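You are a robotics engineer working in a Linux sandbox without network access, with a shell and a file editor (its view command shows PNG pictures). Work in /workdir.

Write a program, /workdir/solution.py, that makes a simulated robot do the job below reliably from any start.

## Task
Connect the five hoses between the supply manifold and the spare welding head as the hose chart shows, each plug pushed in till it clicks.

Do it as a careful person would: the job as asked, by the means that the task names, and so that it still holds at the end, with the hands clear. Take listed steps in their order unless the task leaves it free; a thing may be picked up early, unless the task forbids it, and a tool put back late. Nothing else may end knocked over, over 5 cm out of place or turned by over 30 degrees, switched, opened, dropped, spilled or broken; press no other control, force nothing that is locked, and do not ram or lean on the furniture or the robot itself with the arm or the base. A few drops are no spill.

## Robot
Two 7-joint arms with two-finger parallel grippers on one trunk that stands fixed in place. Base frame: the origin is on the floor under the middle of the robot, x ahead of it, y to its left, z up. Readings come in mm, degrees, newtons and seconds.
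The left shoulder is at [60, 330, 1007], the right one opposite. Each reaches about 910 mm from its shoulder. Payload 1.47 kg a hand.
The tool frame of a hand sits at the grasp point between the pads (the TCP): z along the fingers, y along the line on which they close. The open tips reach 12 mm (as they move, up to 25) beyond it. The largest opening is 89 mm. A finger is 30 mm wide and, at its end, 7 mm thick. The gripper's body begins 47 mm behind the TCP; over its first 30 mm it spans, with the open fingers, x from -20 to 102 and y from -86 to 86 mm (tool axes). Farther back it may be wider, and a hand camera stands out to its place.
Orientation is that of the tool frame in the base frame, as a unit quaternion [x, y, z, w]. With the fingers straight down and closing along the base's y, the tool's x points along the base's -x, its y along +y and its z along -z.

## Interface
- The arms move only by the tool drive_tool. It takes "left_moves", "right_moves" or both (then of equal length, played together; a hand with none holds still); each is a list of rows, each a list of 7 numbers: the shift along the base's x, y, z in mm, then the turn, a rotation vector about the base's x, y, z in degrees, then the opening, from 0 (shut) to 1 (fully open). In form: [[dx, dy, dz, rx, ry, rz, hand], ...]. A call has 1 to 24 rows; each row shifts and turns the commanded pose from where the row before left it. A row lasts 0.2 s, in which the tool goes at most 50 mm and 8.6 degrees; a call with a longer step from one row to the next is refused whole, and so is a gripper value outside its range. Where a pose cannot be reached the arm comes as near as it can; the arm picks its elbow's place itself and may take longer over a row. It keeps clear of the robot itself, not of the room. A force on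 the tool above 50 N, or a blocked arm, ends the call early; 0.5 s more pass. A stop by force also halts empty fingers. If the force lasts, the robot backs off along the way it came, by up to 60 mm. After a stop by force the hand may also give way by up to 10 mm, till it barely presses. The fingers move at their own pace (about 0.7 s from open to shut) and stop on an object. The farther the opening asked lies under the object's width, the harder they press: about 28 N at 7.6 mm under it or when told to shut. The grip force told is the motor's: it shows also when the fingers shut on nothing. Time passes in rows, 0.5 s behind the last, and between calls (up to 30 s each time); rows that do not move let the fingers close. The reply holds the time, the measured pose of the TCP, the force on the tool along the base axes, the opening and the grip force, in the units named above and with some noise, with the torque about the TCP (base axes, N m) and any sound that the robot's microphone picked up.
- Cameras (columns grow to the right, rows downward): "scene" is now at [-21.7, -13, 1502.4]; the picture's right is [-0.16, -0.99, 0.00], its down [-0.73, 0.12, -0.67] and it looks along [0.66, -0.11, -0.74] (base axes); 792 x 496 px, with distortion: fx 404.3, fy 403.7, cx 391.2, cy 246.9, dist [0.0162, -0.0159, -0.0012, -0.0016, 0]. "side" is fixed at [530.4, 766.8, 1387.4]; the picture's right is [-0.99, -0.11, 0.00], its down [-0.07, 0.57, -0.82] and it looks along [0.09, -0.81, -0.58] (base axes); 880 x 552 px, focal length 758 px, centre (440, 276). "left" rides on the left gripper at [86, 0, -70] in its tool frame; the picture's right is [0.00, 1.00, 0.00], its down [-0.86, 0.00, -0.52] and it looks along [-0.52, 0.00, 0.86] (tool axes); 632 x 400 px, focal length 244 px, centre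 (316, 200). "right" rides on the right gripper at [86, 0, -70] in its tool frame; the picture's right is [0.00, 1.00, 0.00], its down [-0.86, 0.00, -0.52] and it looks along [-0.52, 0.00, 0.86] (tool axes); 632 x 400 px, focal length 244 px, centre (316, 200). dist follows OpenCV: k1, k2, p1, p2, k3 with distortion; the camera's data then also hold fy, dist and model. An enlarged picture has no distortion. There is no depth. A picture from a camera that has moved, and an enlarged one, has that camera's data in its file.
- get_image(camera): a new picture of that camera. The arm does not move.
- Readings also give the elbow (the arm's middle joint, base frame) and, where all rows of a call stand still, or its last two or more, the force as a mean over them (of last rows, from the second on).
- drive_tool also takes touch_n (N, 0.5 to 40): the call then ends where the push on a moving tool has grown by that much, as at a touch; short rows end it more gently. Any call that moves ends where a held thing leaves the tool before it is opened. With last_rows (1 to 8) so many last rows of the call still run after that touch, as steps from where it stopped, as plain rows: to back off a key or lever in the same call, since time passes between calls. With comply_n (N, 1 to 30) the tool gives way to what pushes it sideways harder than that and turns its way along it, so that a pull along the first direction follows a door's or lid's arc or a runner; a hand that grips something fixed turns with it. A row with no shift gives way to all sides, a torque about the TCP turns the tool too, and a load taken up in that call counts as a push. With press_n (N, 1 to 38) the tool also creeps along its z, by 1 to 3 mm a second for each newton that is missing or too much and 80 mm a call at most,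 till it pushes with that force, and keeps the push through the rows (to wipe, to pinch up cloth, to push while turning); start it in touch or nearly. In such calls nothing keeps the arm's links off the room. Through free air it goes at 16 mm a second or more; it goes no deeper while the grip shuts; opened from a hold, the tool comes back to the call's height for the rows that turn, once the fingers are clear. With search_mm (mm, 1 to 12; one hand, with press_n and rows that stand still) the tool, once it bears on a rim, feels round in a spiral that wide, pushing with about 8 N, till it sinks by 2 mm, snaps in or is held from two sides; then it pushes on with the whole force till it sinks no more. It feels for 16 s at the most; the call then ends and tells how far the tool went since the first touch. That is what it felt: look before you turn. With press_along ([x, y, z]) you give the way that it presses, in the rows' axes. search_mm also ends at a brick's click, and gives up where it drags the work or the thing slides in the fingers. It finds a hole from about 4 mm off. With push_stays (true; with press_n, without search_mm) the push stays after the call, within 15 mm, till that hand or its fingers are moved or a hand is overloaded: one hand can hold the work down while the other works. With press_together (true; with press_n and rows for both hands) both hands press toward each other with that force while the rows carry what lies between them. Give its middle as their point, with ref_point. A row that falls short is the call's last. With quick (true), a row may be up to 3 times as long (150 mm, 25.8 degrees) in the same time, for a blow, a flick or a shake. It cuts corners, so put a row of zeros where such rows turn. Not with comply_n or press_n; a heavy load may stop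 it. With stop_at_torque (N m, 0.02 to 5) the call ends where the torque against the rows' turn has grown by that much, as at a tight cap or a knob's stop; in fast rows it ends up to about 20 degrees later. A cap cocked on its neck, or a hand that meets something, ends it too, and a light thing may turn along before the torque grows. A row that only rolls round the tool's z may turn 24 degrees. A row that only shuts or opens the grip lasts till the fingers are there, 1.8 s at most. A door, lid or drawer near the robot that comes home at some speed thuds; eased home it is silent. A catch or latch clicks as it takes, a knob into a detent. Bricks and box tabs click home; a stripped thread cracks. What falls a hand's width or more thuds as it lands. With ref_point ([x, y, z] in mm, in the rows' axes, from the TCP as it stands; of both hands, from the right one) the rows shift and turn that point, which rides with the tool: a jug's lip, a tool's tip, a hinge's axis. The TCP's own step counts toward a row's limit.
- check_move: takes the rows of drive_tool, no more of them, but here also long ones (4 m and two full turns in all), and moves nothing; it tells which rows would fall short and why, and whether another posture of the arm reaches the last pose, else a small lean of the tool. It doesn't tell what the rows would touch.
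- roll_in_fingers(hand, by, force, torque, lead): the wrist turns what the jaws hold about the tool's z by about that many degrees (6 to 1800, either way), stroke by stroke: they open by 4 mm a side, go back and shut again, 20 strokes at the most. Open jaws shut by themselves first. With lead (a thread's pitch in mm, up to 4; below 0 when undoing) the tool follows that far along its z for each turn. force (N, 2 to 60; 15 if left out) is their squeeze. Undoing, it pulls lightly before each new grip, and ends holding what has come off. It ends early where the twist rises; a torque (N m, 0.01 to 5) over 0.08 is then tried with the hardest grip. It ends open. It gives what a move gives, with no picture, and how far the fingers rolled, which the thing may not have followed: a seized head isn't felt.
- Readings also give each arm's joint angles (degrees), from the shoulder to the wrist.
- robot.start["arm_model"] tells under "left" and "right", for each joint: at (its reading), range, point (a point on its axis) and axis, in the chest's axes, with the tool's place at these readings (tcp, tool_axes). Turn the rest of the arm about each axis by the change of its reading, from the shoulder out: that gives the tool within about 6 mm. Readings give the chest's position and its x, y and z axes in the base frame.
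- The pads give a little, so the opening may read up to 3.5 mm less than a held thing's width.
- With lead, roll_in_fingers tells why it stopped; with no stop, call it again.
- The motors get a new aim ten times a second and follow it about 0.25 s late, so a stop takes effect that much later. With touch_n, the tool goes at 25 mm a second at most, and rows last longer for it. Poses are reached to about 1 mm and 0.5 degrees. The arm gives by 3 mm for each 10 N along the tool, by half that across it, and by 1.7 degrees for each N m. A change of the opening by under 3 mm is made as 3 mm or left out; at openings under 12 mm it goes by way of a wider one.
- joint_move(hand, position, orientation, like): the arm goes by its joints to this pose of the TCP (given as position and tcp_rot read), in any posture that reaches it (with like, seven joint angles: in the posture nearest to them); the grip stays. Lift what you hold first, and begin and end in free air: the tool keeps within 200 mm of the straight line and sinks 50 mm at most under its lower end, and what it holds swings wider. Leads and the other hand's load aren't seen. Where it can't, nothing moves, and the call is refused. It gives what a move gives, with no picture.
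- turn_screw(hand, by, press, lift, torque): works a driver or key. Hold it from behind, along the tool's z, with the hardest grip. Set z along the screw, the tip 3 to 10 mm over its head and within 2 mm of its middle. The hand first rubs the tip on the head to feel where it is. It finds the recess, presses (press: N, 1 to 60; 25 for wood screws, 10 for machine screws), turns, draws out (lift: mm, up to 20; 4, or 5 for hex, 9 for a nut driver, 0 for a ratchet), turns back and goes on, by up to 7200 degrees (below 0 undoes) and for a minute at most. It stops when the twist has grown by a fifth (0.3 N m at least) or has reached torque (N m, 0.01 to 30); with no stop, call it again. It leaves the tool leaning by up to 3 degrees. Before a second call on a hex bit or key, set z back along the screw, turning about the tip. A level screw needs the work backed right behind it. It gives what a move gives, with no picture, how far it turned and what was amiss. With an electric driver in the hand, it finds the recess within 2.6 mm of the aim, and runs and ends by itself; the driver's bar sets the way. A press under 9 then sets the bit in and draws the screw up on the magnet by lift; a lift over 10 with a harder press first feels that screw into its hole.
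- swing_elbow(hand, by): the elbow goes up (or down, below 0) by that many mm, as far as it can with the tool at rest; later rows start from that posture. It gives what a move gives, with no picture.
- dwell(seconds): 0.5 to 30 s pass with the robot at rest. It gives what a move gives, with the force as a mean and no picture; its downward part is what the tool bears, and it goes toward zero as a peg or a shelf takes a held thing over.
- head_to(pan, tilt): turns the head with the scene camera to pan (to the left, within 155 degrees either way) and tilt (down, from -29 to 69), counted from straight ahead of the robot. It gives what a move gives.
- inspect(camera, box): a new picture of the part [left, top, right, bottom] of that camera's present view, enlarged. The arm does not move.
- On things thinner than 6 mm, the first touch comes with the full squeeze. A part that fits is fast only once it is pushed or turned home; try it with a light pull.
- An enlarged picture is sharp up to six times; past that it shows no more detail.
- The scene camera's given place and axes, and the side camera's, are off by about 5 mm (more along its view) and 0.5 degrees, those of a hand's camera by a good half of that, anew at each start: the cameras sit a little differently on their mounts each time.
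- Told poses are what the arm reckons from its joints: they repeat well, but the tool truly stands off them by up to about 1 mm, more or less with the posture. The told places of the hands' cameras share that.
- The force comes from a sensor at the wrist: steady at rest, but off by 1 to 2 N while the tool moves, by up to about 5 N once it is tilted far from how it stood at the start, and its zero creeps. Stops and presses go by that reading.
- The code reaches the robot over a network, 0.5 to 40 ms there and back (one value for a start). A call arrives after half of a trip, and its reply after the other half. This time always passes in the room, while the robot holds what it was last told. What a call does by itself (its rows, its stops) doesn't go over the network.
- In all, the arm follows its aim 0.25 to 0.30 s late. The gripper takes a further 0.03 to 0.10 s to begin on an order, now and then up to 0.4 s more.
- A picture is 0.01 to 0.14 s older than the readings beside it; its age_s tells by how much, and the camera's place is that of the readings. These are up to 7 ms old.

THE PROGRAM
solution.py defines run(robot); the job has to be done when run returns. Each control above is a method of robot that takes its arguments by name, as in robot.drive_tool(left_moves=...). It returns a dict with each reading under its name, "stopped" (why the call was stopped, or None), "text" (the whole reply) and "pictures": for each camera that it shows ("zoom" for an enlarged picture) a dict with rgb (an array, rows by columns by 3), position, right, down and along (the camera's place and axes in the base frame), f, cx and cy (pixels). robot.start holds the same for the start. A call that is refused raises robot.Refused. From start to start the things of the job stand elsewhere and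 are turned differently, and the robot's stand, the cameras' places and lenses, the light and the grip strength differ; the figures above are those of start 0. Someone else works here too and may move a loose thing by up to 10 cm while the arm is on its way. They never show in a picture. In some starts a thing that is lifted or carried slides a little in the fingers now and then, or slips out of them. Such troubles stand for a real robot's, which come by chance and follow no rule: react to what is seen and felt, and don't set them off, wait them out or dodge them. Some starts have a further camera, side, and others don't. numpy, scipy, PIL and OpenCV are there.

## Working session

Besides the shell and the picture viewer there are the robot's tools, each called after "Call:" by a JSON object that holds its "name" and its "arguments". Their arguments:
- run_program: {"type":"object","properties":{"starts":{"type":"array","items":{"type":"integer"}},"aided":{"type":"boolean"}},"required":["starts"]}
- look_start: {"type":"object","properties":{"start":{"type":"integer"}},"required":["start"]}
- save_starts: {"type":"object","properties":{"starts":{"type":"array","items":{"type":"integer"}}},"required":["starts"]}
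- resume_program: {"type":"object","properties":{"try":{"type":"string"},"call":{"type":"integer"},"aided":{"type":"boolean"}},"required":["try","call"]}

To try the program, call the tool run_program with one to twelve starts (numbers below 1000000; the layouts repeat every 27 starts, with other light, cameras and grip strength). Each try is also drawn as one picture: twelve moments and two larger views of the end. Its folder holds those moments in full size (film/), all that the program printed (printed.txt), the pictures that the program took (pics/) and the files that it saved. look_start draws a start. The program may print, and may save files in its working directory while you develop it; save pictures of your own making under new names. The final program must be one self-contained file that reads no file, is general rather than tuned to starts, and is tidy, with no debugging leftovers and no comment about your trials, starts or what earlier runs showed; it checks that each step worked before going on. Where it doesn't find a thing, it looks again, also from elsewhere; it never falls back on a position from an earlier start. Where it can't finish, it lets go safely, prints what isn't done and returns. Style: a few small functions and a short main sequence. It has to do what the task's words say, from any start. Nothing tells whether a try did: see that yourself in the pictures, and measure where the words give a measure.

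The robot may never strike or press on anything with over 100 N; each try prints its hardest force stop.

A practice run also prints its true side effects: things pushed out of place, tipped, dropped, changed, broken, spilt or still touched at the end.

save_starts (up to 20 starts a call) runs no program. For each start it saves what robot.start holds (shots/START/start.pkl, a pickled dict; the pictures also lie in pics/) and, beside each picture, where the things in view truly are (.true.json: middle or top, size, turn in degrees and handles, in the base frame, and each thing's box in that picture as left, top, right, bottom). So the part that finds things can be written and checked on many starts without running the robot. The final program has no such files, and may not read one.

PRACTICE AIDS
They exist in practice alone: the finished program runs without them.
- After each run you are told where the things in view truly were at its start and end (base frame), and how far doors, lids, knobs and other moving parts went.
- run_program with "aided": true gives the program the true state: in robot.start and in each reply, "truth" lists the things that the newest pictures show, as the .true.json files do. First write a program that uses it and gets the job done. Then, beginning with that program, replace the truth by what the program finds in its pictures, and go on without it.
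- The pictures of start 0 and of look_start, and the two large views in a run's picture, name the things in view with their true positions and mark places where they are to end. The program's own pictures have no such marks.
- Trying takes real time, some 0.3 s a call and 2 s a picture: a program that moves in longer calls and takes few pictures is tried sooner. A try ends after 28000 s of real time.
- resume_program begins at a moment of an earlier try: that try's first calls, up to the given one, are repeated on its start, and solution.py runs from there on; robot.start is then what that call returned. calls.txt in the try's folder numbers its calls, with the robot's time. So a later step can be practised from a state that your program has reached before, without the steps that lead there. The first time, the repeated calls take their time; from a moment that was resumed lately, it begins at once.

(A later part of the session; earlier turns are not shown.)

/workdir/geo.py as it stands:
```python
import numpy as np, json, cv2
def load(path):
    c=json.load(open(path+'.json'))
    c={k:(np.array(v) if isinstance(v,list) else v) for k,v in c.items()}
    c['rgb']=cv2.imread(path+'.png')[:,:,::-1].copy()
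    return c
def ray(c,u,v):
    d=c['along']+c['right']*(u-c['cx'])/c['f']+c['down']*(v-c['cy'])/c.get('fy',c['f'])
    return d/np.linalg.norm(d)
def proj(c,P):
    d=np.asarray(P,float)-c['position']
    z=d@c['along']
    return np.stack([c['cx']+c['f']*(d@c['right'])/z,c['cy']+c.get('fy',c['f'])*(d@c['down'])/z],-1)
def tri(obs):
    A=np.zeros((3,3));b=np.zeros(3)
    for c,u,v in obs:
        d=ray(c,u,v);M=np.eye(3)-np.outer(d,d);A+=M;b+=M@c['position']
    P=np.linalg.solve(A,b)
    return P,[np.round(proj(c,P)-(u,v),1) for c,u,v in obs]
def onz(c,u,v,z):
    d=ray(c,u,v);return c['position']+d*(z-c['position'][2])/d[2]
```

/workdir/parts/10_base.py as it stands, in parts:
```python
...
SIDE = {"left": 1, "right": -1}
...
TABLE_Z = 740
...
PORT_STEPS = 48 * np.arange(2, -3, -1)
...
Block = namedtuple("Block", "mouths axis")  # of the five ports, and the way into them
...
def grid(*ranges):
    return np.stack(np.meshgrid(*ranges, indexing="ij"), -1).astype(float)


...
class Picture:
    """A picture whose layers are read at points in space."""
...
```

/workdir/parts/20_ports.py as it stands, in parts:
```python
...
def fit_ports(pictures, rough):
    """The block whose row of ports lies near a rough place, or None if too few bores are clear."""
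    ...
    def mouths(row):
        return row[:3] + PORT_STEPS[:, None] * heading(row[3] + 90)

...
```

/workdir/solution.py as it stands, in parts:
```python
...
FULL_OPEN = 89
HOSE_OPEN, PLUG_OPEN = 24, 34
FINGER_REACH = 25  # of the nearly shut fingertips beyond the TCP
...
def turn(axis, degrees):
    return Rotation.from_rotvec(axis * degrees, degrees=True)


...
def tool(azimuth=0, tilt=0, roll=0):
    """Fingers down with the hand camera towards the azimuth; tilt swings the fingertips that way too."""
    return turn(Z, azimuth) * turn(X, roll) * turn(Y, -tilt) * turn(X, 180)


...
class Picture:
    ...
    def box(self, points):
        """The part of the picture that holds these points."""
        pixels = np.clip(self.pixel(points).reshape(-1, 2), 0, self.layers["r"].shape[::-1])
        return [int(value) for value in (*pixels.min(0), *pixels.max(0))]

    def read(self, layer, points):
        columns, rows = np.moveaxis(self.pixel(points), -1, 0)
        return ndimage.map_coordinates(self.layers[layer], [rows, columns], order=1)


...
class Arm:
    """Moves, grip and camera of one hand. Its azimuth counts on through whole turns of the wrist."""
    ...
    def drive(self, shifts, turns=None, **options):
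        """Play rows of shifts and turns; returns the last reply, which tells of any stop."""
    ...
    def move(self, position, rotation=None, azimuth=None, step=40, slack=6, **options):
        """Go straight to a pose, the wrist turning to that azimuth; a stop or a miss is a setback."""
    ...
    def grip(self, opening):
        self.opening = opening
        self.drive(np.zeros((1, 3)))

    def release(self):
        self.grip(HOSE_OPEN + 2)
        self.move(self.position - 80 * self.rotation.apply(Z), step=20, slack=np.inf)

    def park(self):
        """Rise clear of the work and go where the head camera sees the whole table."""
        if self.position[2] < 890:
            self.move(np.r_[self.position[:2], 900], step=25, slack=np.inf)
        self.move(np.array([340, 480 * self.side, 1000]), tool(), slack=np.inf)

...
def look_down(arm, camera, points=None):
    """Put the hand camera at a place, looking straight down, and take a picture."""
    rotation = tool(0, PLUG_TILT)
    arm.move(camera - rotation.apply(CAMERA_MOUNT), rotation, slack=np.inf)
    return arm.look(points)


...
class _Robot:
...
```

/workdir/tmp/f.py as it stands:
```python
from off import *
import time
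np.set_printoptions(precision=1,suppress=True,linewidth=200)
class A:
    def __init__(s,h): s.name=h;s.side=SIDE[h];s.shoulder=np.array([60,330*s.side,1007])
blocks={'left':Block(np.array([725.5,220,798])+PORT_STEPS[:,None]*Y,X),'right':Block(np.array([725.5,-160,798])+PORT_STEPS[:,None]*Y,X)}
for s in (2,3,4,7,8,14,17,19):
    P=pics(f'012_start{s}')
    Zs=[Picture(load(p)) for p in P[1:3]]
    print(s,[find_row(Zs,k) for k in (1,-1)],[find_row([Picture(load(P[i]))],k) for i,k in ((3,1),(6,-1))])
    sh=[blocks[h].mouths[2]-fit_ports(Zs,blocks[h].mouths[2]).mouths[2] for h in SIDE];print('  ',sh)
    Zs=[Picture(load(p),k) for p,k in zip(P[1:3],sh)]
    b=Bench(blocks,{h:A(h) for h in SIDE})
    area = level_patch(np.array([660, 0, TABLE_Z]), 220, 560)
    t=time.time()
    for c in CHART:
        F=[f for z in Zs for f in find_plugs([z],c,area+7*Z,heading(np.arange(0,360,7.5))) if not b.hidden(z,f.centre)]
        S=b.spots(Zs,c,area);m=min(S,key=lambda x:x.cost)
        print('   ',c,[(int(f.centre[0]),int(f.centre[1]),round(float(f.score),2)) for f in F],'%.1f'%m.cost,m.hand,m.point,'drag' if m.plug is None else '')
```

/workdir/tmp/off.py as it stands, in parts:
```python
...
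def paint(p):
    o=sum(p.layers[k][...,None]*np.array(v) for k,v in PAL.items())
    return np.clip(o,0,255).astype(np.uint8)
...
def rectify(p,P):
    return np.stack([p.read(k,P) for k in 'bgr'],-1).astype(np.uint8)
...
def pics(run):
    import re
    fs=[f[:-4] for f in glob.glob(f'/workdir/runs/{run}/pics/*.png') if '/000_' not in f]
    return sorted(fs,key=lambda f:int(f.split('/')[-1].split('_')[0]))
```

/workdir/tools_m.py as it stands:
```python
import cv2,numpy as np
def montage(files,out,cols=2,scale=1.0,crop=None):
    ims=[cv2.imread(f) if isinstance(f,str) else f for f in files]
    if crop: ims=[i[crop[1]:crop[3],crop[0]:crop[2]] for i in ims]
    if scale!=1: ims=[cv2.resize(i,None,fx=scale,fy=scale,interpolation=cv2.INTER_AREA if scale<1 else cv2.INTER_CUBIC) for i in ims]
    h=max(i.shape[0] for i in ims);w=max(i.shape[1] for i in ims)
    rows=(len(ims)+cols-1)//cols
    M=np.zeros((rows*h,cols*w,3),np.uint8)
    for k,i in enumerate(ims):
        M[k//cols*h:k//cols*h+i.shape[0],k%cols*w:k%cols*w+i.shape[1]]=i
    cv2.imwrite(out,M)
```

```bash
cd /workdir && sed -i 's/m=min(S,key=lambda x:x.cost)/m=min(S,key=lambda x:x.cost,default=Spot(99,c,"-",0,0,None))/' tmp/f.py && time python3 tmp/f.py
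```

```text
2 [array([706.5, 213.5, 798. ]), array([ 715.5, -164. ,  798. ])] [array([718.5, 224. , 798. ]), array([ 724.5, -161. ,  798. ])]
   [array([17.9,  5.5, -8. ]), array([19.5,  5.7, -8.5])]
    blue [(742, 16, 1.05), (786, 22, 1.05), (742, 16, 1.05), (788, 22, 0.98)] 6.6 left [650. 198. 743.] drag
    red [(594, 18, 1.05), (640, 10, 1.05), (596, 18, 1.05), (642, 12, 1.05)] 0.0 right [629.  -78.9 743. ] 
    green [(656, 108, 1.05), (694, 82, 1.05)] 99.0 - 0 drag
    yellow [(656, -100, 1.05), (692, -102, 1.05)] 0.0 right [ 654.  -192.8  743. ] 
    white [(614, -440, 1.05), (592, -394, 1.04)] 3.5 right [ 680.  -348.5  743. ] 
3 [array([715.5, 215. , 798. ]), array([ 726. , -156.5,  798. ])] [array([727.5, 222.5, 798. ]), array([ 723., -161.,  798.])]
   [array([-1.6,  0.8,  3.2]), array([-0.8,  0.9, -0.5])]
    blue [(764, 34, 1.05), (808, 20, 0.88), (804, 20, 0.87), (760, 36, 0.85)] 6.9 left [656. 184. 743.] drag
    red [(688, -40, 1.05), (648, -64, 0.75), (684, -38, 1.05), (646, -64, 1.05)] 99.0 - 0 drag
    green [(550, 146, 1.05), (596, 152, 1.05)] 0.0 left [587.2 244.5 743. ] 
    yellow [(678, 48, 1.05), (632, 48, 1.05), (678, 44, 0.76)] 7.0 left [632.  10. 743.] drag
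    white [(586, -410, 1.05), (610, -450, 1.05)] 0.3 right [ 675.9 -406.8  743. ] 
4 [array([709.5, 209. , 798. ]), array([ 720. , -162.5,  798. ])] [array([724.5, 222.5, 798. ]), array([ 729., -155.,  798.])]
   [array([2.9, 6.3, 4.1]), array([ 6.5,  6.5, -1.4])]
    blue [(700, 66, 1.05), (740, 40, 0.91), (738, 40, 0.72)] 7.6 left [650.  10. 743.] drag
    red [(632, -80, 1.05), (676, -64, 1.05)] 0.3 right [ 659.8 -153.7  743. ] 
    green [(614, 32, 0.95), (612, 30, 0.82)] 0.6 left [655.1 105.3 743. ] 
    yellow [(538, -20, 1.05), (582, -38, 0.96), (538, -18, 1.05), (578, -40, 1.05)] 0.0 right [ 543.1 -124.5  743. ] 
    white [(584, -404, 1.05), (594, -450, 1.05)] 3.1 right [ 691.1 -378.3  743. ] 
7 [array([714., 227., 798.]), array([ 724.5, -144.5,  798. ])] [array([723. , 222.5, 798. ]), array([ 724.5, -158. ,  798. ])]
   [array([ 1.2, -9.3, -0.2]), array([-3.1, -9.5,  3.7])]
    blue [(608, 114, 1.05), (670, 132, 1.05)] 0.0 left [641.5 219.3 743. ] 
    red [(566, 34, 1.05), (608, 16, 1.05), (608, 16, 1.05)] 0.0 left [529.2 -49.1 743. ] 
    green [(508, 192, 1.05), (604, 184, 1.04)] 0.0 left [533.7 282.7 743. ] 
    yellow [(674, -40, 1.05), (708, -10, 1.05), (708, -10, 1.05), (674, -40, 1.05)] 6.6 right [ 656. -212.  743.] drag
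    white [(542, -426, 1.05), (554, -382, 1.05)] 0.0 right [ 647.2 -404.6  743. ] 
8 [array([705. , 219.5, 798. ]), array([ 714. , -147.5,  798. ])] [array([718.5, 224. , 798. ]), array([ 721.5, -164. ,  798. ])]
   [array([-2.8, -6.1, 12.1]), array([-6.1, -6.4, 16.4])]
    blue [(644, 154, 1.05), (688, 142, 1.05)] 0.2 left [660.3 245.8 743. ] 
    red [(544, 28, 1.05), (588, 16, 1.05), (588, 16, 1.05), (544, 28, 0.95)] 0.0 left [567.3 -73.2 743. ] 
    green [(544, 196, 1.05), (586, 178, 1.05)] 0.0 left [624.6 264.4 743. ] 
    yellow [(698, 56, 1.05), (654, 54, 1.05)] 0.0 right [654.4 -43.1 743. ] 
    white [(636, -458, 1.05), (618, -416, 1.05)] 0.6 right [ 709.6 -427.9  743. ] 
14 [array([724.5, 215. , 798. ]), array([ 735. , -159.5,  798. ])] [array([729. , 228.5, 798. ]), array([ 727.5, -161. ,  798. ])]
   [array([-5.5,  2.9, -3.7]), array([-3.2,  3. , -6.6])]
    blue [(634, 126, 1.05), (694, 176, 1.05)] 5.2 left [644.3 239.4 743. ] 
    red [(700, -86, 1.05), (660, -110, 1.05)] 13.3 right [ 752. -354.  743.] drag
    green [(516, 82, 1.05), (574, 68, 1.05)] 0.0 left [550.6 169.2 743. ] 
    yellow [(620, 36, 1.05), (666, 44, 1.05), (620, 36, 0.9)] 1.7 right [633.3 -34.5 743. ] 
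    white [(588, -390, 1.05), (590, -436, 1.05), (600, -390, 0.73)] 0.1 right [ 683.5 -386.3  743. ] 
17 [array([714. , 216.5, 798. ]), array([ 723., -155.,  798.])] [array([726. , 219.5, 798. ]), array([ 724.5, -161. ,  798. ])]
   [array([-1.1,  0.2,  3.1]), array([-0.1,  0.2,  1.7])]
    blue [(696, 196, 0.9), (682, 208, 0.87)] 99.0 - 0 drag
    red [(698, -66, 0.92), (658, -92, 1.05), (698, -66, 1.05)] 99.0 - 0 drag
    green [(562, 192, 1.05), (588, 180, 1.05)] 3.0 left [611.7 250.3 743. ] 
    yellow [(544, -94, 1.05), (584, -72, 1.04)] 0.0 right [ 580.9 -180.5  743. ] 
    white [(552, -434, 1.04), (548, -390, 1.03), (536, -390, 0.81)] 1.6 right [ 646.1 -370.4  743. ] 
19 [array([738., 227., 798.]), array([ 745.5, -155. ,  798. ])] [array([717., 221., 798.]), array([ 726. , -159.5,  798. ])]
   [array([ -1.2,  -3.1, -20. ]), array([ -3.9,  -3.4, -14.1])]
    blue [(616, 180, 1.05), (662, 186, 1.05)] 0.0 left [599.7 271.1 743. ] 
    red [(684, 52, 1.05), (638, 48, 1.04), (638, 46, 0.78)] 1.3 right [636.1 -63.4 743. ] 
    green [(524, 56, 1.05), (570, 62, 1.05)] 0.0 left [558.8 153.7 743. ] 
    yellow [(656, -38, 1.04), (694, -12, 1.04), (660, -38, 1.05), (698, -14, 1.01)] 99.0 - 0 drag
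    white [(562, -380, 1.05), (582, -422, 1.04)] 2.1 right [ 651.9 -395.8  743. ] 
real	0m15.427s
user	0m15.310s
sys	0m0.196s
```

```bash
cd /workdir && cat > tmp/g.py <<'E'
from off import *
P=pics('012_start2')
ims=[]
for p in P[1:3]:
    c=load(p);z=Picture(c)
    ims+= [c['rgb'][...,::-1].copy(),paint(z)]
cv2.imwrite('tmp/a.png',np.vstack([np.hstack([cv2.resize(i,(800,500)) for i in ims[k:k+2]]) for k in (0,2)]))
E
rm -f tmp/a.png; python3 tmp/g.py
```

```text
(no output)
```

View /workdir/tmp/a.png

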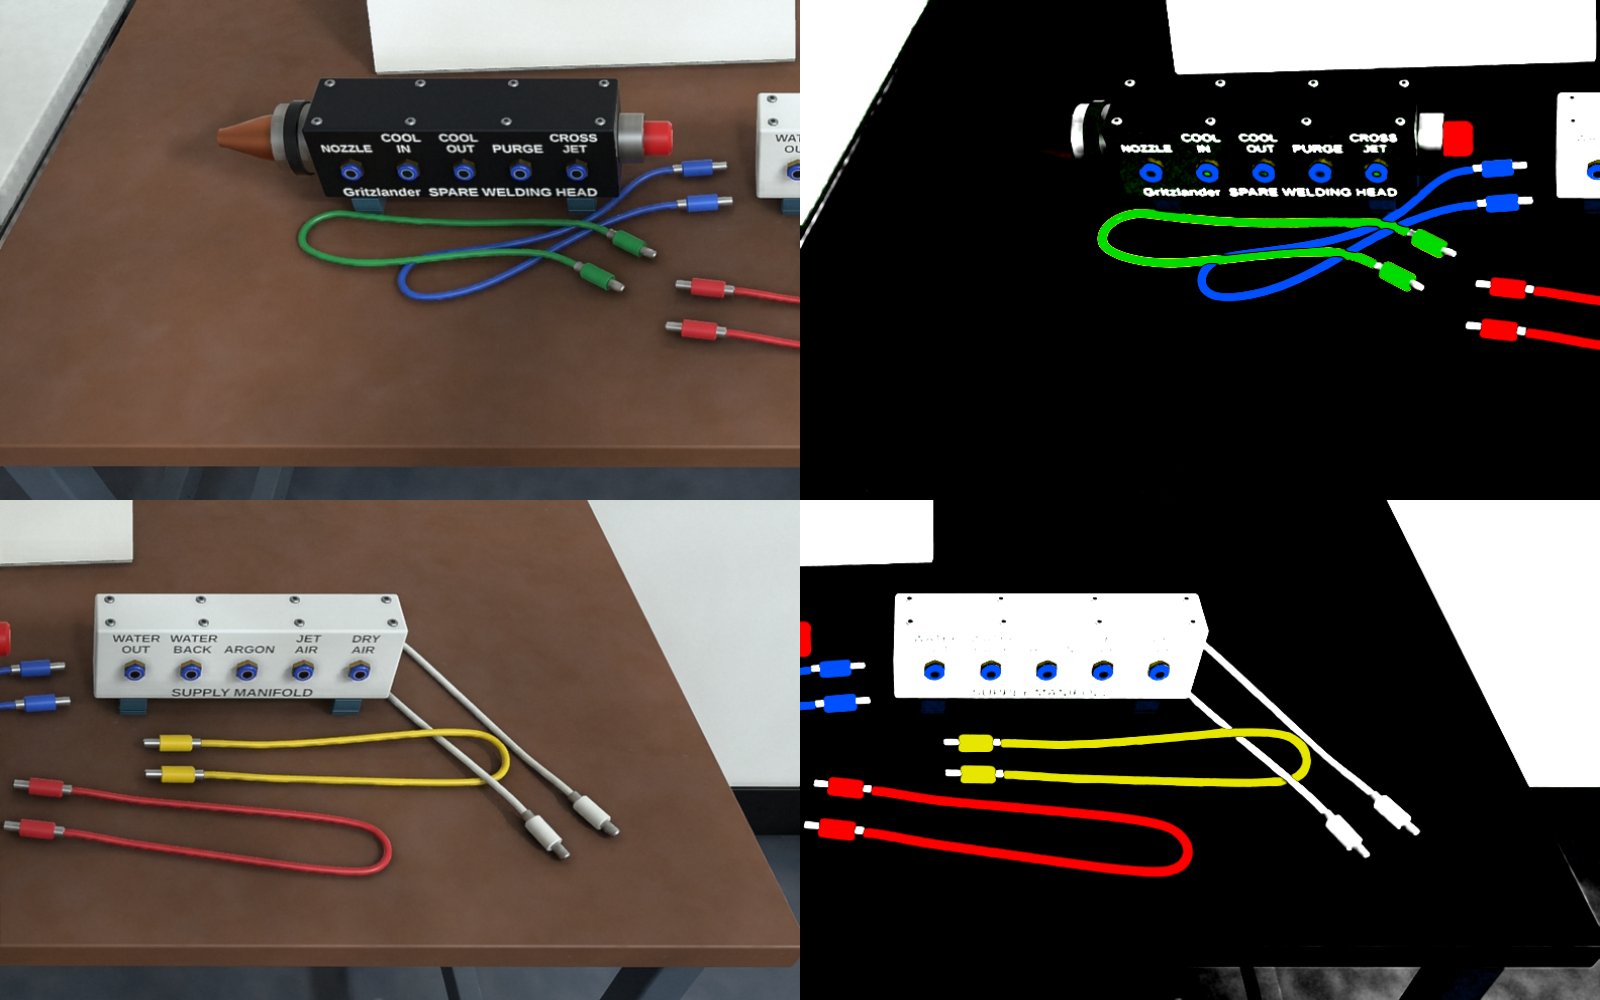

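```bash
cd /workdir && cat > tmp/g.py <<'E'
from off import *
ims=[]
G=grid(np.arange(880,440,-1.),np.arange(520,-560,-1.),[TABLE_Z+3])[:,:,0]
blocks={'left':Block(np.array([725.5,220,798])+PORT_STEPS[:,None]*Y,X),'right':Block(np.array([725.5,-160,798])+PORT_STEPS[:,None]*Y,X)}
for s in (2,3,17,19,14,4):
    P=pics(f'012_start{s}')
    Zs=[Picture(load(p)) for p in P[1:3]]
    sh=[blocks[h].mouths[2]-fit_ports(Zs,blocks[h].mouths[2]).mouths[2] for h in SIDE]
    Zs=[Picture(load(p),k) for p,k in zip(P[1:3],sh)]
    a,b=[rectify(z,G) for z in Zs]
    im=np.where((G[...,1]>0)[...,None],a,b).copy()
    for x in (725,664): cv2.line(im,(0,880-x),(1080,880-x),(0,255,255),1)
    ims.append(im)
cv2.imwrite('tmp/a.png',np.vstack([np.hstack(ims[k:k+2]) for k in (0,2,4)]))
E
rm -f tmp/a.png; python3 tmp/g.py
```

```text
(no output)
```

View /workdir/tmp/a.png

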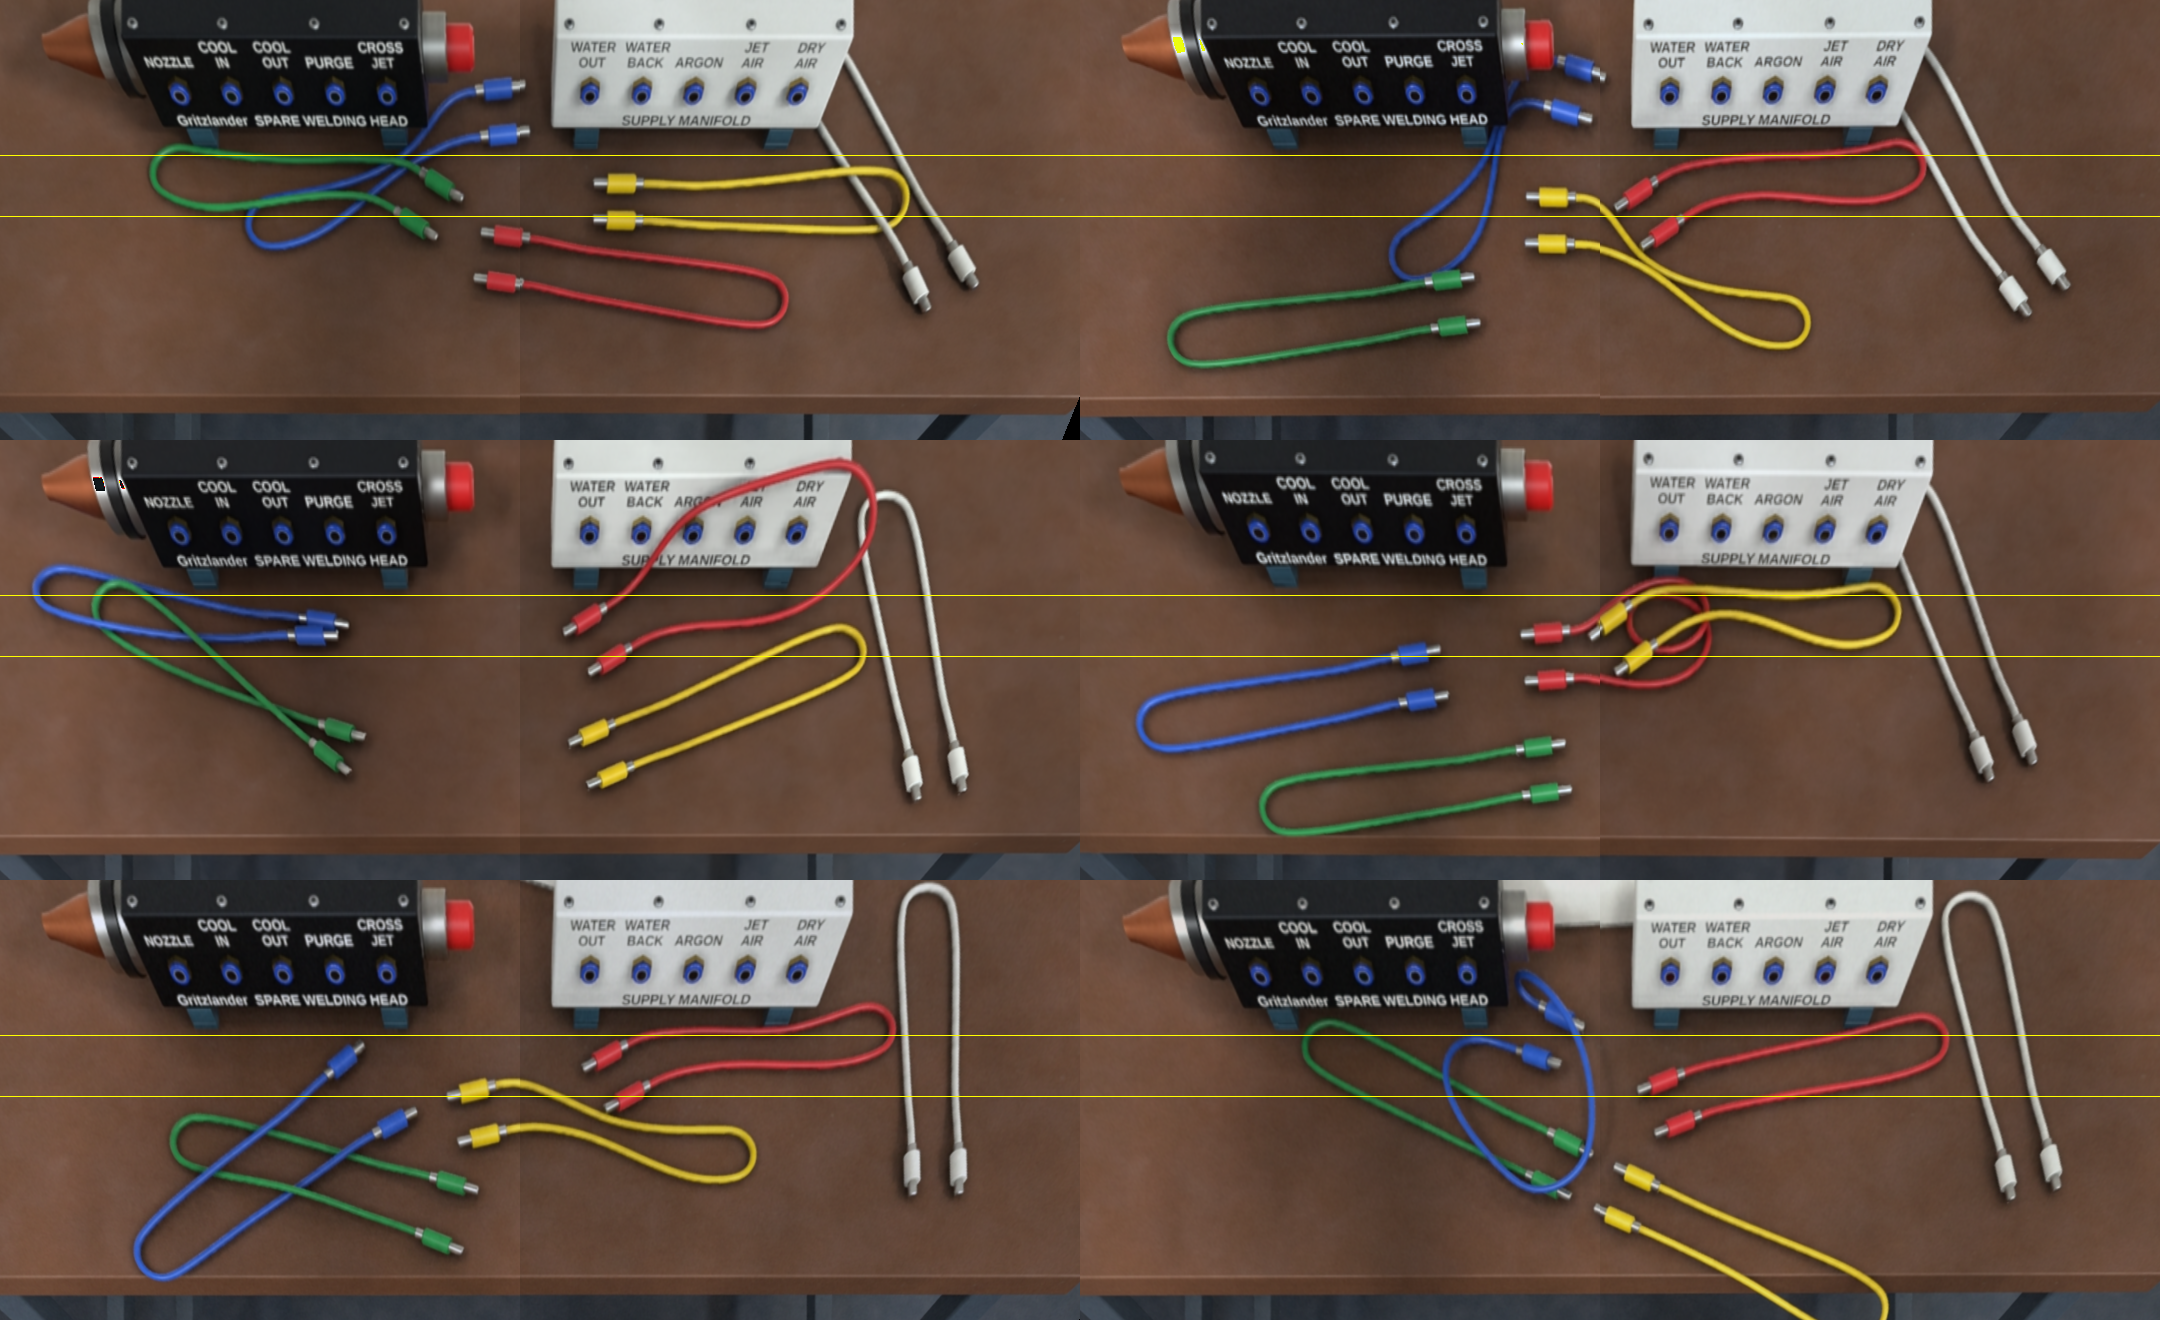

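```bash
cd /workdir && ls runs/014_start0 runs/014_start0/film runs/014_start0/pics | head -120; ls runs/0{03,04,05,06,07,08,09,10,11}_start0/pics | tr '\n' ' '
```

```text
runs/014_start0:
calls.txt
film
film.png
pics
printed.txt
solution.py

runs/014_start0/film:
00_0s.png
01_34s.png
02_71s.png
03_129s.png
04_185s.png
05_264s.png
06_377s.png
07_530s.png
08_694s.png
09_856s.png
10_1004s.png
11_1171s.png

runs/014_start0/pics:
000_left.json
000_left.png
000_right.json
000_right.png
000_scene.json
000_scene.png
000_side.json
000_side.png
008_scene.json
008_scene.png
009_zoom.json
009_zoom.png
010_zoom.json
010_zoom.png
012_left.json
012_left.png
014_zoom.json
014_zoom.png
017_zoom.json
017_zoom.png
022_right.json
022_right.png
024_zoom.json
024_zoom.png
026_zoom.json
026_zoom.png
030_zoom.json
030_zoom.png
031_zoom.json
031_zoom.png
034_right.json
034_right.png
048_zoom.json
048_zoom.png
050_zoom.json
050_zoom.png
062_zoom.json
062_zoom.png
114_zoom.json
114_zoom.png
115_zoom.json
115_zoom.png
118_left.json
118_left.png
130_zoom.json
130_zoom.png
132_zoom.json
132_zoom.png
143_zoom.json
143_zoom.png
190_zoom.json
190_zoom.png
191_zoom.json
191_zoom.png
194_right.json
194_right.png
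205_zoom.json
205_zoom.png
207_zoom.json
207_zoom.png
217_zoom.json
217_zoom.png
240_zoom.json
240_zoom.png
241_zoom.json
241_zoom.png
243_right.json
243_right.png
254_zoom.json
254_zoom.png
262_zoom.json
262_zoom.png
263_zoom.json
263_zoom.png
265_right.json
265_right.png
275_zoom.json
275_zoom.png
282_zoom.json
282_zoom.png
283_zoom.json
283_zoom.png
285_left.json
285_left.png
295_zoom.json
295_zoom.png
297_zoom.json
297_zoom.png
307_zoom.json
307_zoom.png
352_zoom.json
352_zoom.png
353_zoom.json
353_zoom.png
355_right.json
355_right.png
365_zoom.json
runs/003_start0/pics: 000_left.json 000_left.png 000_right.json 000_right.png 000_scene.json 000_scene.png 000_side.json 000_side.png 003_scene.json 003_scene.png 004_zoom.json 004_zoom.png 005_zoom.json 005_zoom.png 007_left.json 007_left.png 008_zoom.json 008_zoom.png 011_left.json 011_left.png 012_zoom.json 012_zoom.png 014_right.json 014_right.png 017_right.json 017_right.png 018_side.json 018_side.png  runs/004_start0/pics: 000_left.json 000_left.png 000_right.json 000_right.png 000_scene.json 000_scene.png 000_side.json 000_side.png 016_left.json 016_left.png 017_zoom.json 017_zoom.png 019_left.json 019_left.png 020_zoom.json 020_zoom.png 023_left.json 023_left.png 024_zoom.json 024_zoom.png 027_left.json 027_left.png 028_zoom.json 028_zoom.png 030_zoom.json 030_zoom.png 031_side.json 031_side.png 034_zoom.json 034_zoom.png 035_side.json 035_side.png 036_scene.json 036_scene.png 038_right.json 038_right.png 039_right.json 039_right.png 040_zoom.json 040_zoom.png 041_side.json 041_side.png  runs/005_start0/pics: 000_left.json 000_left.png 000_right.json 000_right.png 000_scene.json 000_scene.png 000_side.json 000_side.png 010_side.json 010_side.png  runs/006_start0/pics: 000_left.json 000_left.png 000_right.json 000_right.png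 000_scene.json 000_scene.png 000_side.json 000_side.png 010_side.json 010_side.png 012_side.json 012_side.png 015_side.json 015_side.png 017_side.json 017_side.png 020_side.json 020_side.png 022_side.json 022_side.png 025_zoom.json 025_zoom.png 026_side.json 026_side.png 028_zoom.json 028_zoom.png 030_zoom.json 030_zoom.png 040_zoom.json 040_zoom.png 041_side.json 041_side.png 048_left.json 048_left.png 050_side.json 050_side.png 053_side.json 053_side.png 054_zoom.json 054_zoom.png  runs/007_start0/pics: 032_zoom.json 032_zoom.png 035_side.json 035_side.png 046_left.json 046_left.png 048_side.json 048_side.png 049_zoom.json 049_zoom.png  runs/008_start0/pics: 050_side.json 050_side.png 059_side.json 059_side.png 063_left.json 063_left.png 065_side.json 065_side.png 066_zoom.json 066_zoom.png  runs/009_start0/pics: 049_side.json 049_side.png 058_side.json 058_side.png 062_left.json 062_left.png 064_side.json 064_side.png 065_zoom.json 065_zoom.png  runs/010_start0/pics: 000_left.json 000_left.png 000_right.json 000_right.png 000_scene.json 000_scene.png 000_side.json 000_side.png 005_zoom.json 005_zoom.png 008_side.json 008_side.png 009_right.json 009_right.png 012_side.json 012_side.png 014_side.json 014_side.png 016_side.json 016_side.png 018_right.json 018_right.png 023_side.json 023_side.png 030_side.json 030_side.png 032_side.json 032_side.png 034_side.json 034_side.png 037_side.json 037_side.png 039_side.json 039_side.png 041_side.json 041_side.png 043_side.json 043_side.png 045_side.json 045_side.png 048_side.json 048_side.png 050_scene.json 050_scene.png 052_side.json 052_side.png 054_side.json 054_side.png 056_side.json 056_side.png 058_scene.json 058_scene.png  runs/011_start0/pics: 000_left.json 000_left.png 000_right.json 000_right.png 000_scene.json 000_scene.png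 000_side.json 000_side.png 008_scene.json 008_scene.png 017_side.json 017_side.png 018_right.json 018_right.png 021_left.json 021_left.png 023_left.json 023_left.png 024_side.json 024_side.png 026_left.json 026_left.png 027_side.json 027_side.png 028_scene.json 028_scene.png 029_right.json 029_right.png 033_zoom.json 033_zoom.png 034_right.json 034_right.png 035_side.json 035_side.png 
```

```bash
cd /workdir && cat > tmp/g.py <<'E'
from off import *
fs=['runs/010_start0/pics/%s_side.png'%k for k in ('012','014','016','030','032','034')]
ims=[cv2.imread(f) for f in fs]
cv2.imwrite('tmp/a.png',np.vstack([np.hstack(ims[k:k+2]) for k in (0,2,4)]))
E
rm -f tmp/a.png; python3 tmp/g.py; head -40 runs/010_start0/calls.txt | cut -c1-200
```

```text
1 2.0 s drive_tool
2 4.9 s drive_tool
3 6.6 s drive_tool
4 6.7 s inspect
5 7.6 s drive_tool
6 10.2 s drive_tool
7 10.2 s get_image
8 10.2 s get_image
9 12.2 s drive_tool
10 12.2 s get_image
11 13.3 s dwell
12 13.3 s get_image
13 14.3 s dwell
14 14.3 s get_image
15 15.4 s dwell
16 15.4 s get_image
17 18.4 s drive_tool
18 19.6 s drive_tool
19 21.2 s drive_tool
20 21.3 s get_image
21 23.4 s drive_tool
22 25.3 s drive_tool
23 26.3 s drive_tool
24 29.8 s drive_tool
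25 29.8 s get_image
26 32.8 s drive_tool
27 32.8 s get_image
28 33.8 s dwell
29 33.8 s get_image
30 34.9 s dwell
31 34.9 s get_image
32 35.9 s dwell
33 36.0 s get_image
34 37.0 s dwell
35 37.0 s get_image
36 38.1 s dwell
37 38.1 s get_image
38 39.1 s dwell
39 39.1 s get_image
40 40.2 s dwell
```

View /workdir/tmp/a.png

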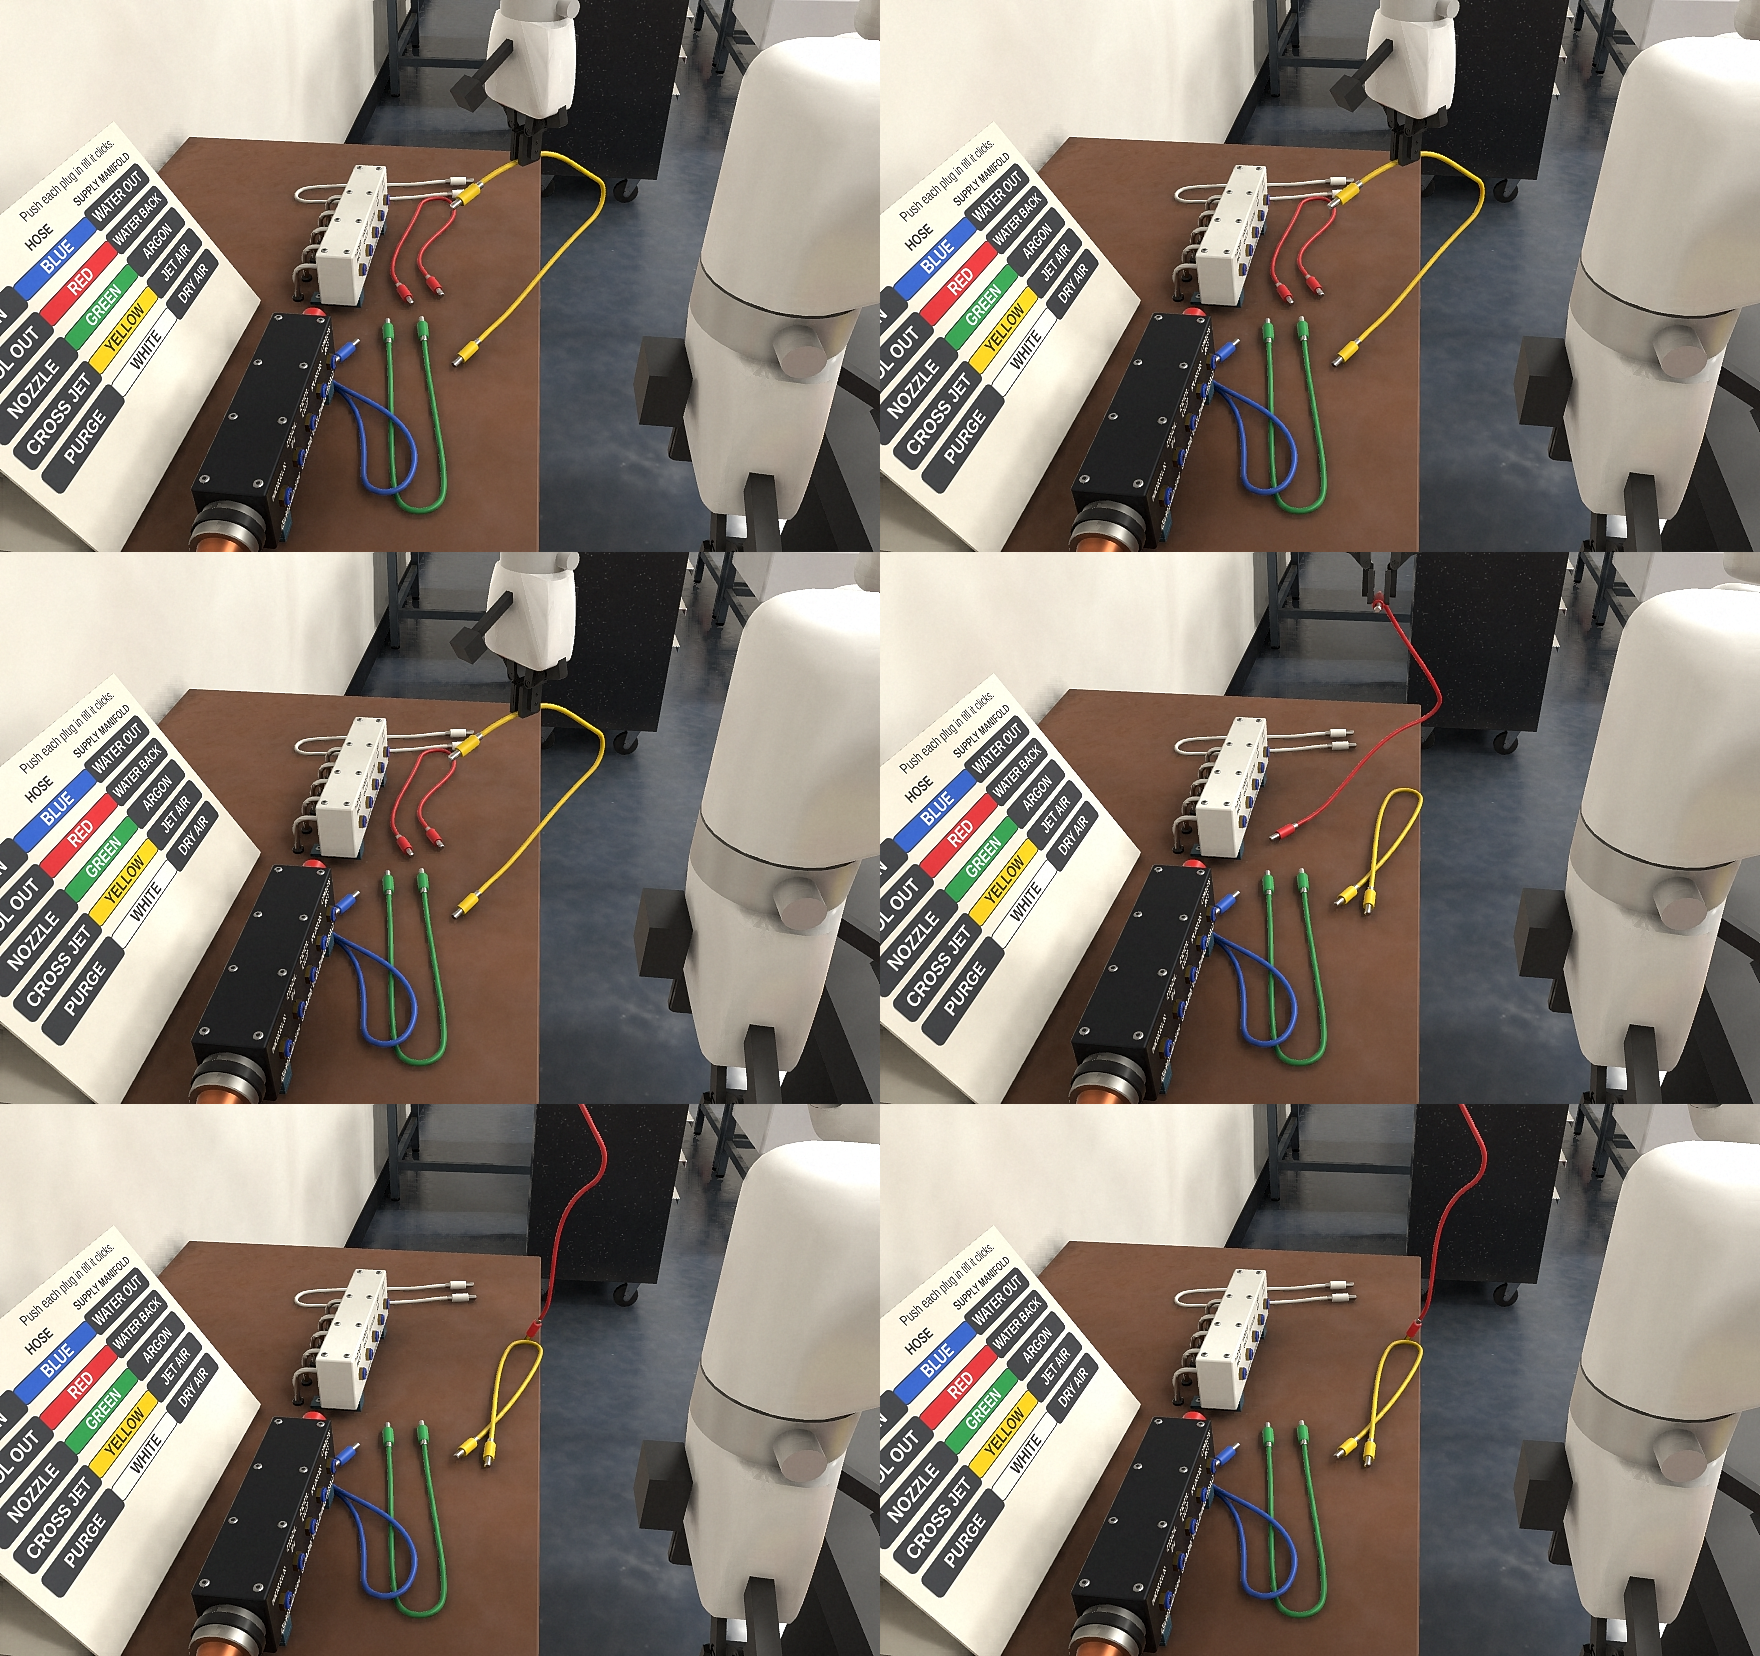

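```bash
cd /workdir && cat > tmp/exp2.py <<'E'

def run(robot):
    robot=_Robot(robot)
    arms={h:Arm(robot,h) for h in SIDE}
    for a in arms.values(): a.park()
    arm=arms['left']
    side=Picture(robot.get_image(camera='side')['pictures']['side'])
    P=np.array([580.,200,900])
    for az,op in ((-90,24),(-90,0),(0,24)):
        arm.opening=op
        arm.move(P,tool(az),az)
        robot.inspect(camera='side',box=side.box(P+grid([-130,130],[0],[-40,160])))
    arm.opening=FULL_OPEN
    # rolled grips on the green hose
    for roll in (15,22,30):
        arm.opening=FULL_OPEN
        pic=look_down(arm,np.array([600.,200,990]))
        pts=grid(np.arange(540,640,0.5),[215.],[TABLE_Z+3])[:,0,0]
        v=ndimage.gaussian_filter1d(pic.read('green',pts),3)
        k=np.flatnonzero(v>0.6); k=k[k<k[0]+16]
        p=pts[k].mean(0); print('hose',p)
        R=turn(Y,-roll)*tool(-90)
        touch=p-3*Z-(FINGER_REACH-3)*R.apply(Z)+3*Z
        arm.opening=HOSE_OPEN
        arm.move(touch+60*Z,R,-90)
        arm.move(touch+16*Z,step=10)
        arm.drive(np.tile(-0.7*Z,(24,1)),touch_n=4)
        print('touch',arm.position-touch,arm.force)
        arm.grip(0)
        print('closed',arm.gap,arm.force)
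        robot.inspect(camera='side',box=side.box(p+grid([-60,60],[0],[-30,60])))
        arm.move(arm.position+25*Z,step=10)
        print('lifted',arm.gap)
        robot.inspect(camera='side',box=side.box(p+grid([-60,60],[0],[-30,60])))
        arm.move(arm.position-20*Z,step=10)
        arm.release()
E
cat parts/[0-9]*.py tmp/exp2.py > solution.py
```

```text
(no output)
```

Call:
{"name": "run_program", "arguments": {"starts": [0]}}

```text
start 0: the program ran to its end; ended at 78 s after 47 calls; force stops 0; side effects: none; picture: runs/017_start0/film.png
truly, at the start (base frame, mm): blue hose middle [695.0, 156.0, 746.0]; blue hose plug middle [771.0, 22.0, 747.0], turned -30.0 degrees; blue hose plug middle [731.0, 43.0, 747.0], turned 149.0 degrees; red hose middle [672.0, -244.0, 744.0]; red hose plug middle [634.0, -102.0, 747.0], turned -150.0 degrees; red hose plug middle [673.0, -79.0, 747.0], turned 37.0 degrees; green hose middle [630.0, 154.0, 744.0]; green hose plug middle [686.0, -1.0, 747.0], turned -36.0 degrees; green hose plug middle [641.0, -11.0, 747.0], turned -126.0 degrees; yellow hose middle [570.0, -135.0, 744.0]; yellow hose plug middle [525.0, 23.0, 747.0], turned 48.0 degrees; yellow hose plug middle [570.0, 29.0, 747.0], turned 151.0 degrees; white hose middle [781.0, -374.0, 744.0]; white hose plug middle [625.0, -425.0, 747.0], turned -92.0 degrees; white hose plug middle [617.0, -380.0, 747.0], turned 100.0 degrees
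truly, at the end (base frame, mm): blue hose middle [696.0, 156.0, 746.0]; blue hose plug middle [772.0, 22.0, 747.0], turned 168.0 degrees; blue hose plug middle [731.0, 42.0, 747.0], turned 149.0 degrees; red hose middle [672.0, -244.0, 744.0]; red hose plug middle [634.0, -102.0, 747.0], turned -150.0 degrees; red hose plug middle [673.0, -79.0, 747.0], turned 37.0 degrees; green hose middle [638.0, 152.0, 744.0]; green hose plug middle [685.0, -5.0, 747.0], turned 10.0 degrees; green hose plug middle [638.0, -13.0, 747.0], turned -167.0 degrees; yellow hose middle [570.0, -135.0, 744.0]; yellow hose plug middle [525.0, 23.0, 747.0], turned 48.0 degrees; yellow hose plug middle [570.0, 29.0, 747.0], turned 151.0 degrees; white hose middle [781.0, -374.0, 744.0]; white hose plug middle [625.0, -425.0, 747.0], turned -92.0 degrees; white hose plug middle [617.0, -380.0, 747.0], turned 100.0 degrees; hose chart middle [978.0, 158.0, 873.0], turned -92.0 degrees
.1, 779.0] F[0.1, -0.2, 0.5] gap23.6 q[31, 24, -17, 132, 4, 4, -77] 
      .28 t52 l n24 d[  0.    0.  -16.8] T4 -> [586.8, 214.8, 769.4] F[-0.4, -0.1, 0.8] gap23.6 q[30, 25, -16, 132, 4, 3, -77] ['stopped in row 18 (left hand): TOUCH; the ']
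touch [-0.21 -0.2   6.  ] [-0.4 -0.1  0.8]
      .29 t53 l n1 d[0. 0. 0.] -> [586.7, 214.9, 769.4] F[-0.1, -0.2, 0.3] gap1.9 q[30, 25, -16, 132, 4, 3, -77] 
closed 1.9 [-0.1 -0.2  0.3]
      .30 inspect {'camera': 'side', 'box': [380, 419, 494, 486]} p8 
      .31 t54 l n3 d[ 0.  0. 25.] -> [587.0, 215.0, 794.8] F[0.1, -0.3, 0.0] gap1.9 q[32, 21, -18, 132, 3, 7, -76] 
lifted 1.9
      .32 inspect {'camera': 'side', 'box': [380, 419, 494, 486]} p9 
      .33 t55 l n3 d[  0.   0. -20.] -> [587.1, 215.0, 774.9] F[0.0, -0.2, 0.1] gap1.9 q[30, 24, -16, 132, 4, 4, -77] 
      .34 t56 l n1 d[0. 0. 0.] -> [587.1, 215.0, 774.9] F[0.0, -0.3, 0.1] gap26.0 q[30, 24, -16, 132, 4, 4, -77] 
      .35 t58 l n5 d[-30.   -0.4  74.2] -> [556.2, 215.2, 847.9] F[0.1, -0.2, -0.2] gap26.0 q[41, 9, -27, 138, -7, 13, -69] 
      .36 t62 l n19 d[  4.3 -15.2  38.5] -> [560.9, 199.5, 886.3] F[0.1, -0.2, 0.0] gap88.7 q[57, 4, -43, 140, -28, 9, 41] 
      .37 get_image {'camera': 'left'} p10 
hose [600. 215. 743.]
      .38 t67 l n19 d[ 28.1  15.5 -64.2] -> [589.2, 213.9, 821.2] F[0.0, -0.2, 0.3] gap23.6 q[37, 18, -26, 136, -18, -2, -57] 
      .39 t68 l n5 d[ -0.2   1.1 -43.1] -> [589.2, 215.3, 778.6] F[0.0, -0.2, 0.3] gap23.6 q[36, 26, -25, 136, -17, -10, -56] 
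      .40 t72 l n24 d[  0.    0.  -16.8] T4 -> [589.3, 215.7, 770.3] F[0.0, -0.3, 0.6] gap23.6 q[36, 28, -25, 136, -17, -11, -56] ['stopped in row 16 (left hand): TOUCH; the ']
touch [0.3  0.7  8.25] [ 0.  -0.3  0.6]
      .41 t73 l n1 d[0. 0. 0.] -> [589.3, 215.8, 770.3] F[0.0, -0.1, 0.2] gap1.6 q[36, 28, -25, 136, -17, -11, -56] 
closed 1.6 [ 0.  -0.1  0.2]
      .42 inspect {'camera': 'side', 'box': [376, 419, 490, 485]} p11 
      .43 t74 l n3 d[ 0.  0. 25.] -> [588.7, 215.4, 794.7] F[0.5, 0.0, 0.0] gap1.6 q[36, 23, -26, 136, -18, -7, -56] 
lifted 1.6
      .44 inspect {'camera': 'side', 'box': [376, 419, 490, 485]} p12 
      .45 t76 l n3 d[  0.   0. -20.] -> [589.5, 215.2, 774.6] F[-0.1, -0.1, -0.1] gap1.6 q[36, 27, -25, 136, -17, -10, -56] 
      .46 t77 l n1 d[0. 0. 0.] -> [589.6, 215.2, 774.6] F[0.1, -0.2, 0.0] gap26.4 q[36, 27, -25, 136, -17, -10, -56] 
      .47 t78 l n4 d[-40.1  -0.2  69.2] -> [548.7, 214.5, 844.5] F[-0.1, -0.3, 0.2] gap26.4 q[58, 10, -46, 144, -22, -1, -53]
```

```bash
cd /workdir && grep -v '^      \.' runs/017_start0/printed.txt; cat > tmp/g.py <<'E'
from off import *
P=pics('017_start0')
ims=[]
for f,az in zip(P[1:4],(1,1,0)):
    p=Picture(load(f))
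    G=np.array([580.,200,900])+grid(np.arange(150,-40,-.33),[0],np.arange(120,-120,-.33))[:,0][...,[2,1,0]]
    im=rectify(p,G).copy()
    for x in range(-100,101,20): cv2.line(im,(int((120-x)/.33),0),(int((120-x)/.33),600),(0,255,255),1) ; cv2.putText(im,str(x),(int((120-x)/.33),12),0,.4,(0,0,255))
    for z in range(-25,150,20): cv2.line(im,(0,int((150-z)/.33)),(800,int((150-z)/.33)),(0,255,255),1); cv2.putText(im,str(z+25),(0,int((150-z)/.33)),0,.4,(0,0,255))
    ims.append(im)
r2=[cv2.resize(cv2.imread(P[k]+'.png'),(ims[0].shape[1],430)) for k in (5,8,11)]
cv2.imwrite('tmp/a.png',np.vstack([np.hstack(ims),np.hstack(r2)]))
E
rm -f tmp/a.png; python3 tmp/g.py
```

```text
hose [591.75 215.   743.  ]
touch [-0.16  1.1   4.45] [ 0.  -0.2  0.6]
closed 4.0 [0.  0.1 0.3]
lifted 4.0
hose [595.25 215.   743.  ]
touch [-0.21 -0.2   6.  ] [-0.4 -0.1  0.8]
closed 1.9 [-0.1 -0.2  0.3]
lifted 1.9
hose [600. 215. 743.]
touch [0.3  0.7  8.25] [ 0.  -0.3  0.6]
closed 1.6 [ 0.  -0.1  0.2]
lifted 1.6
```

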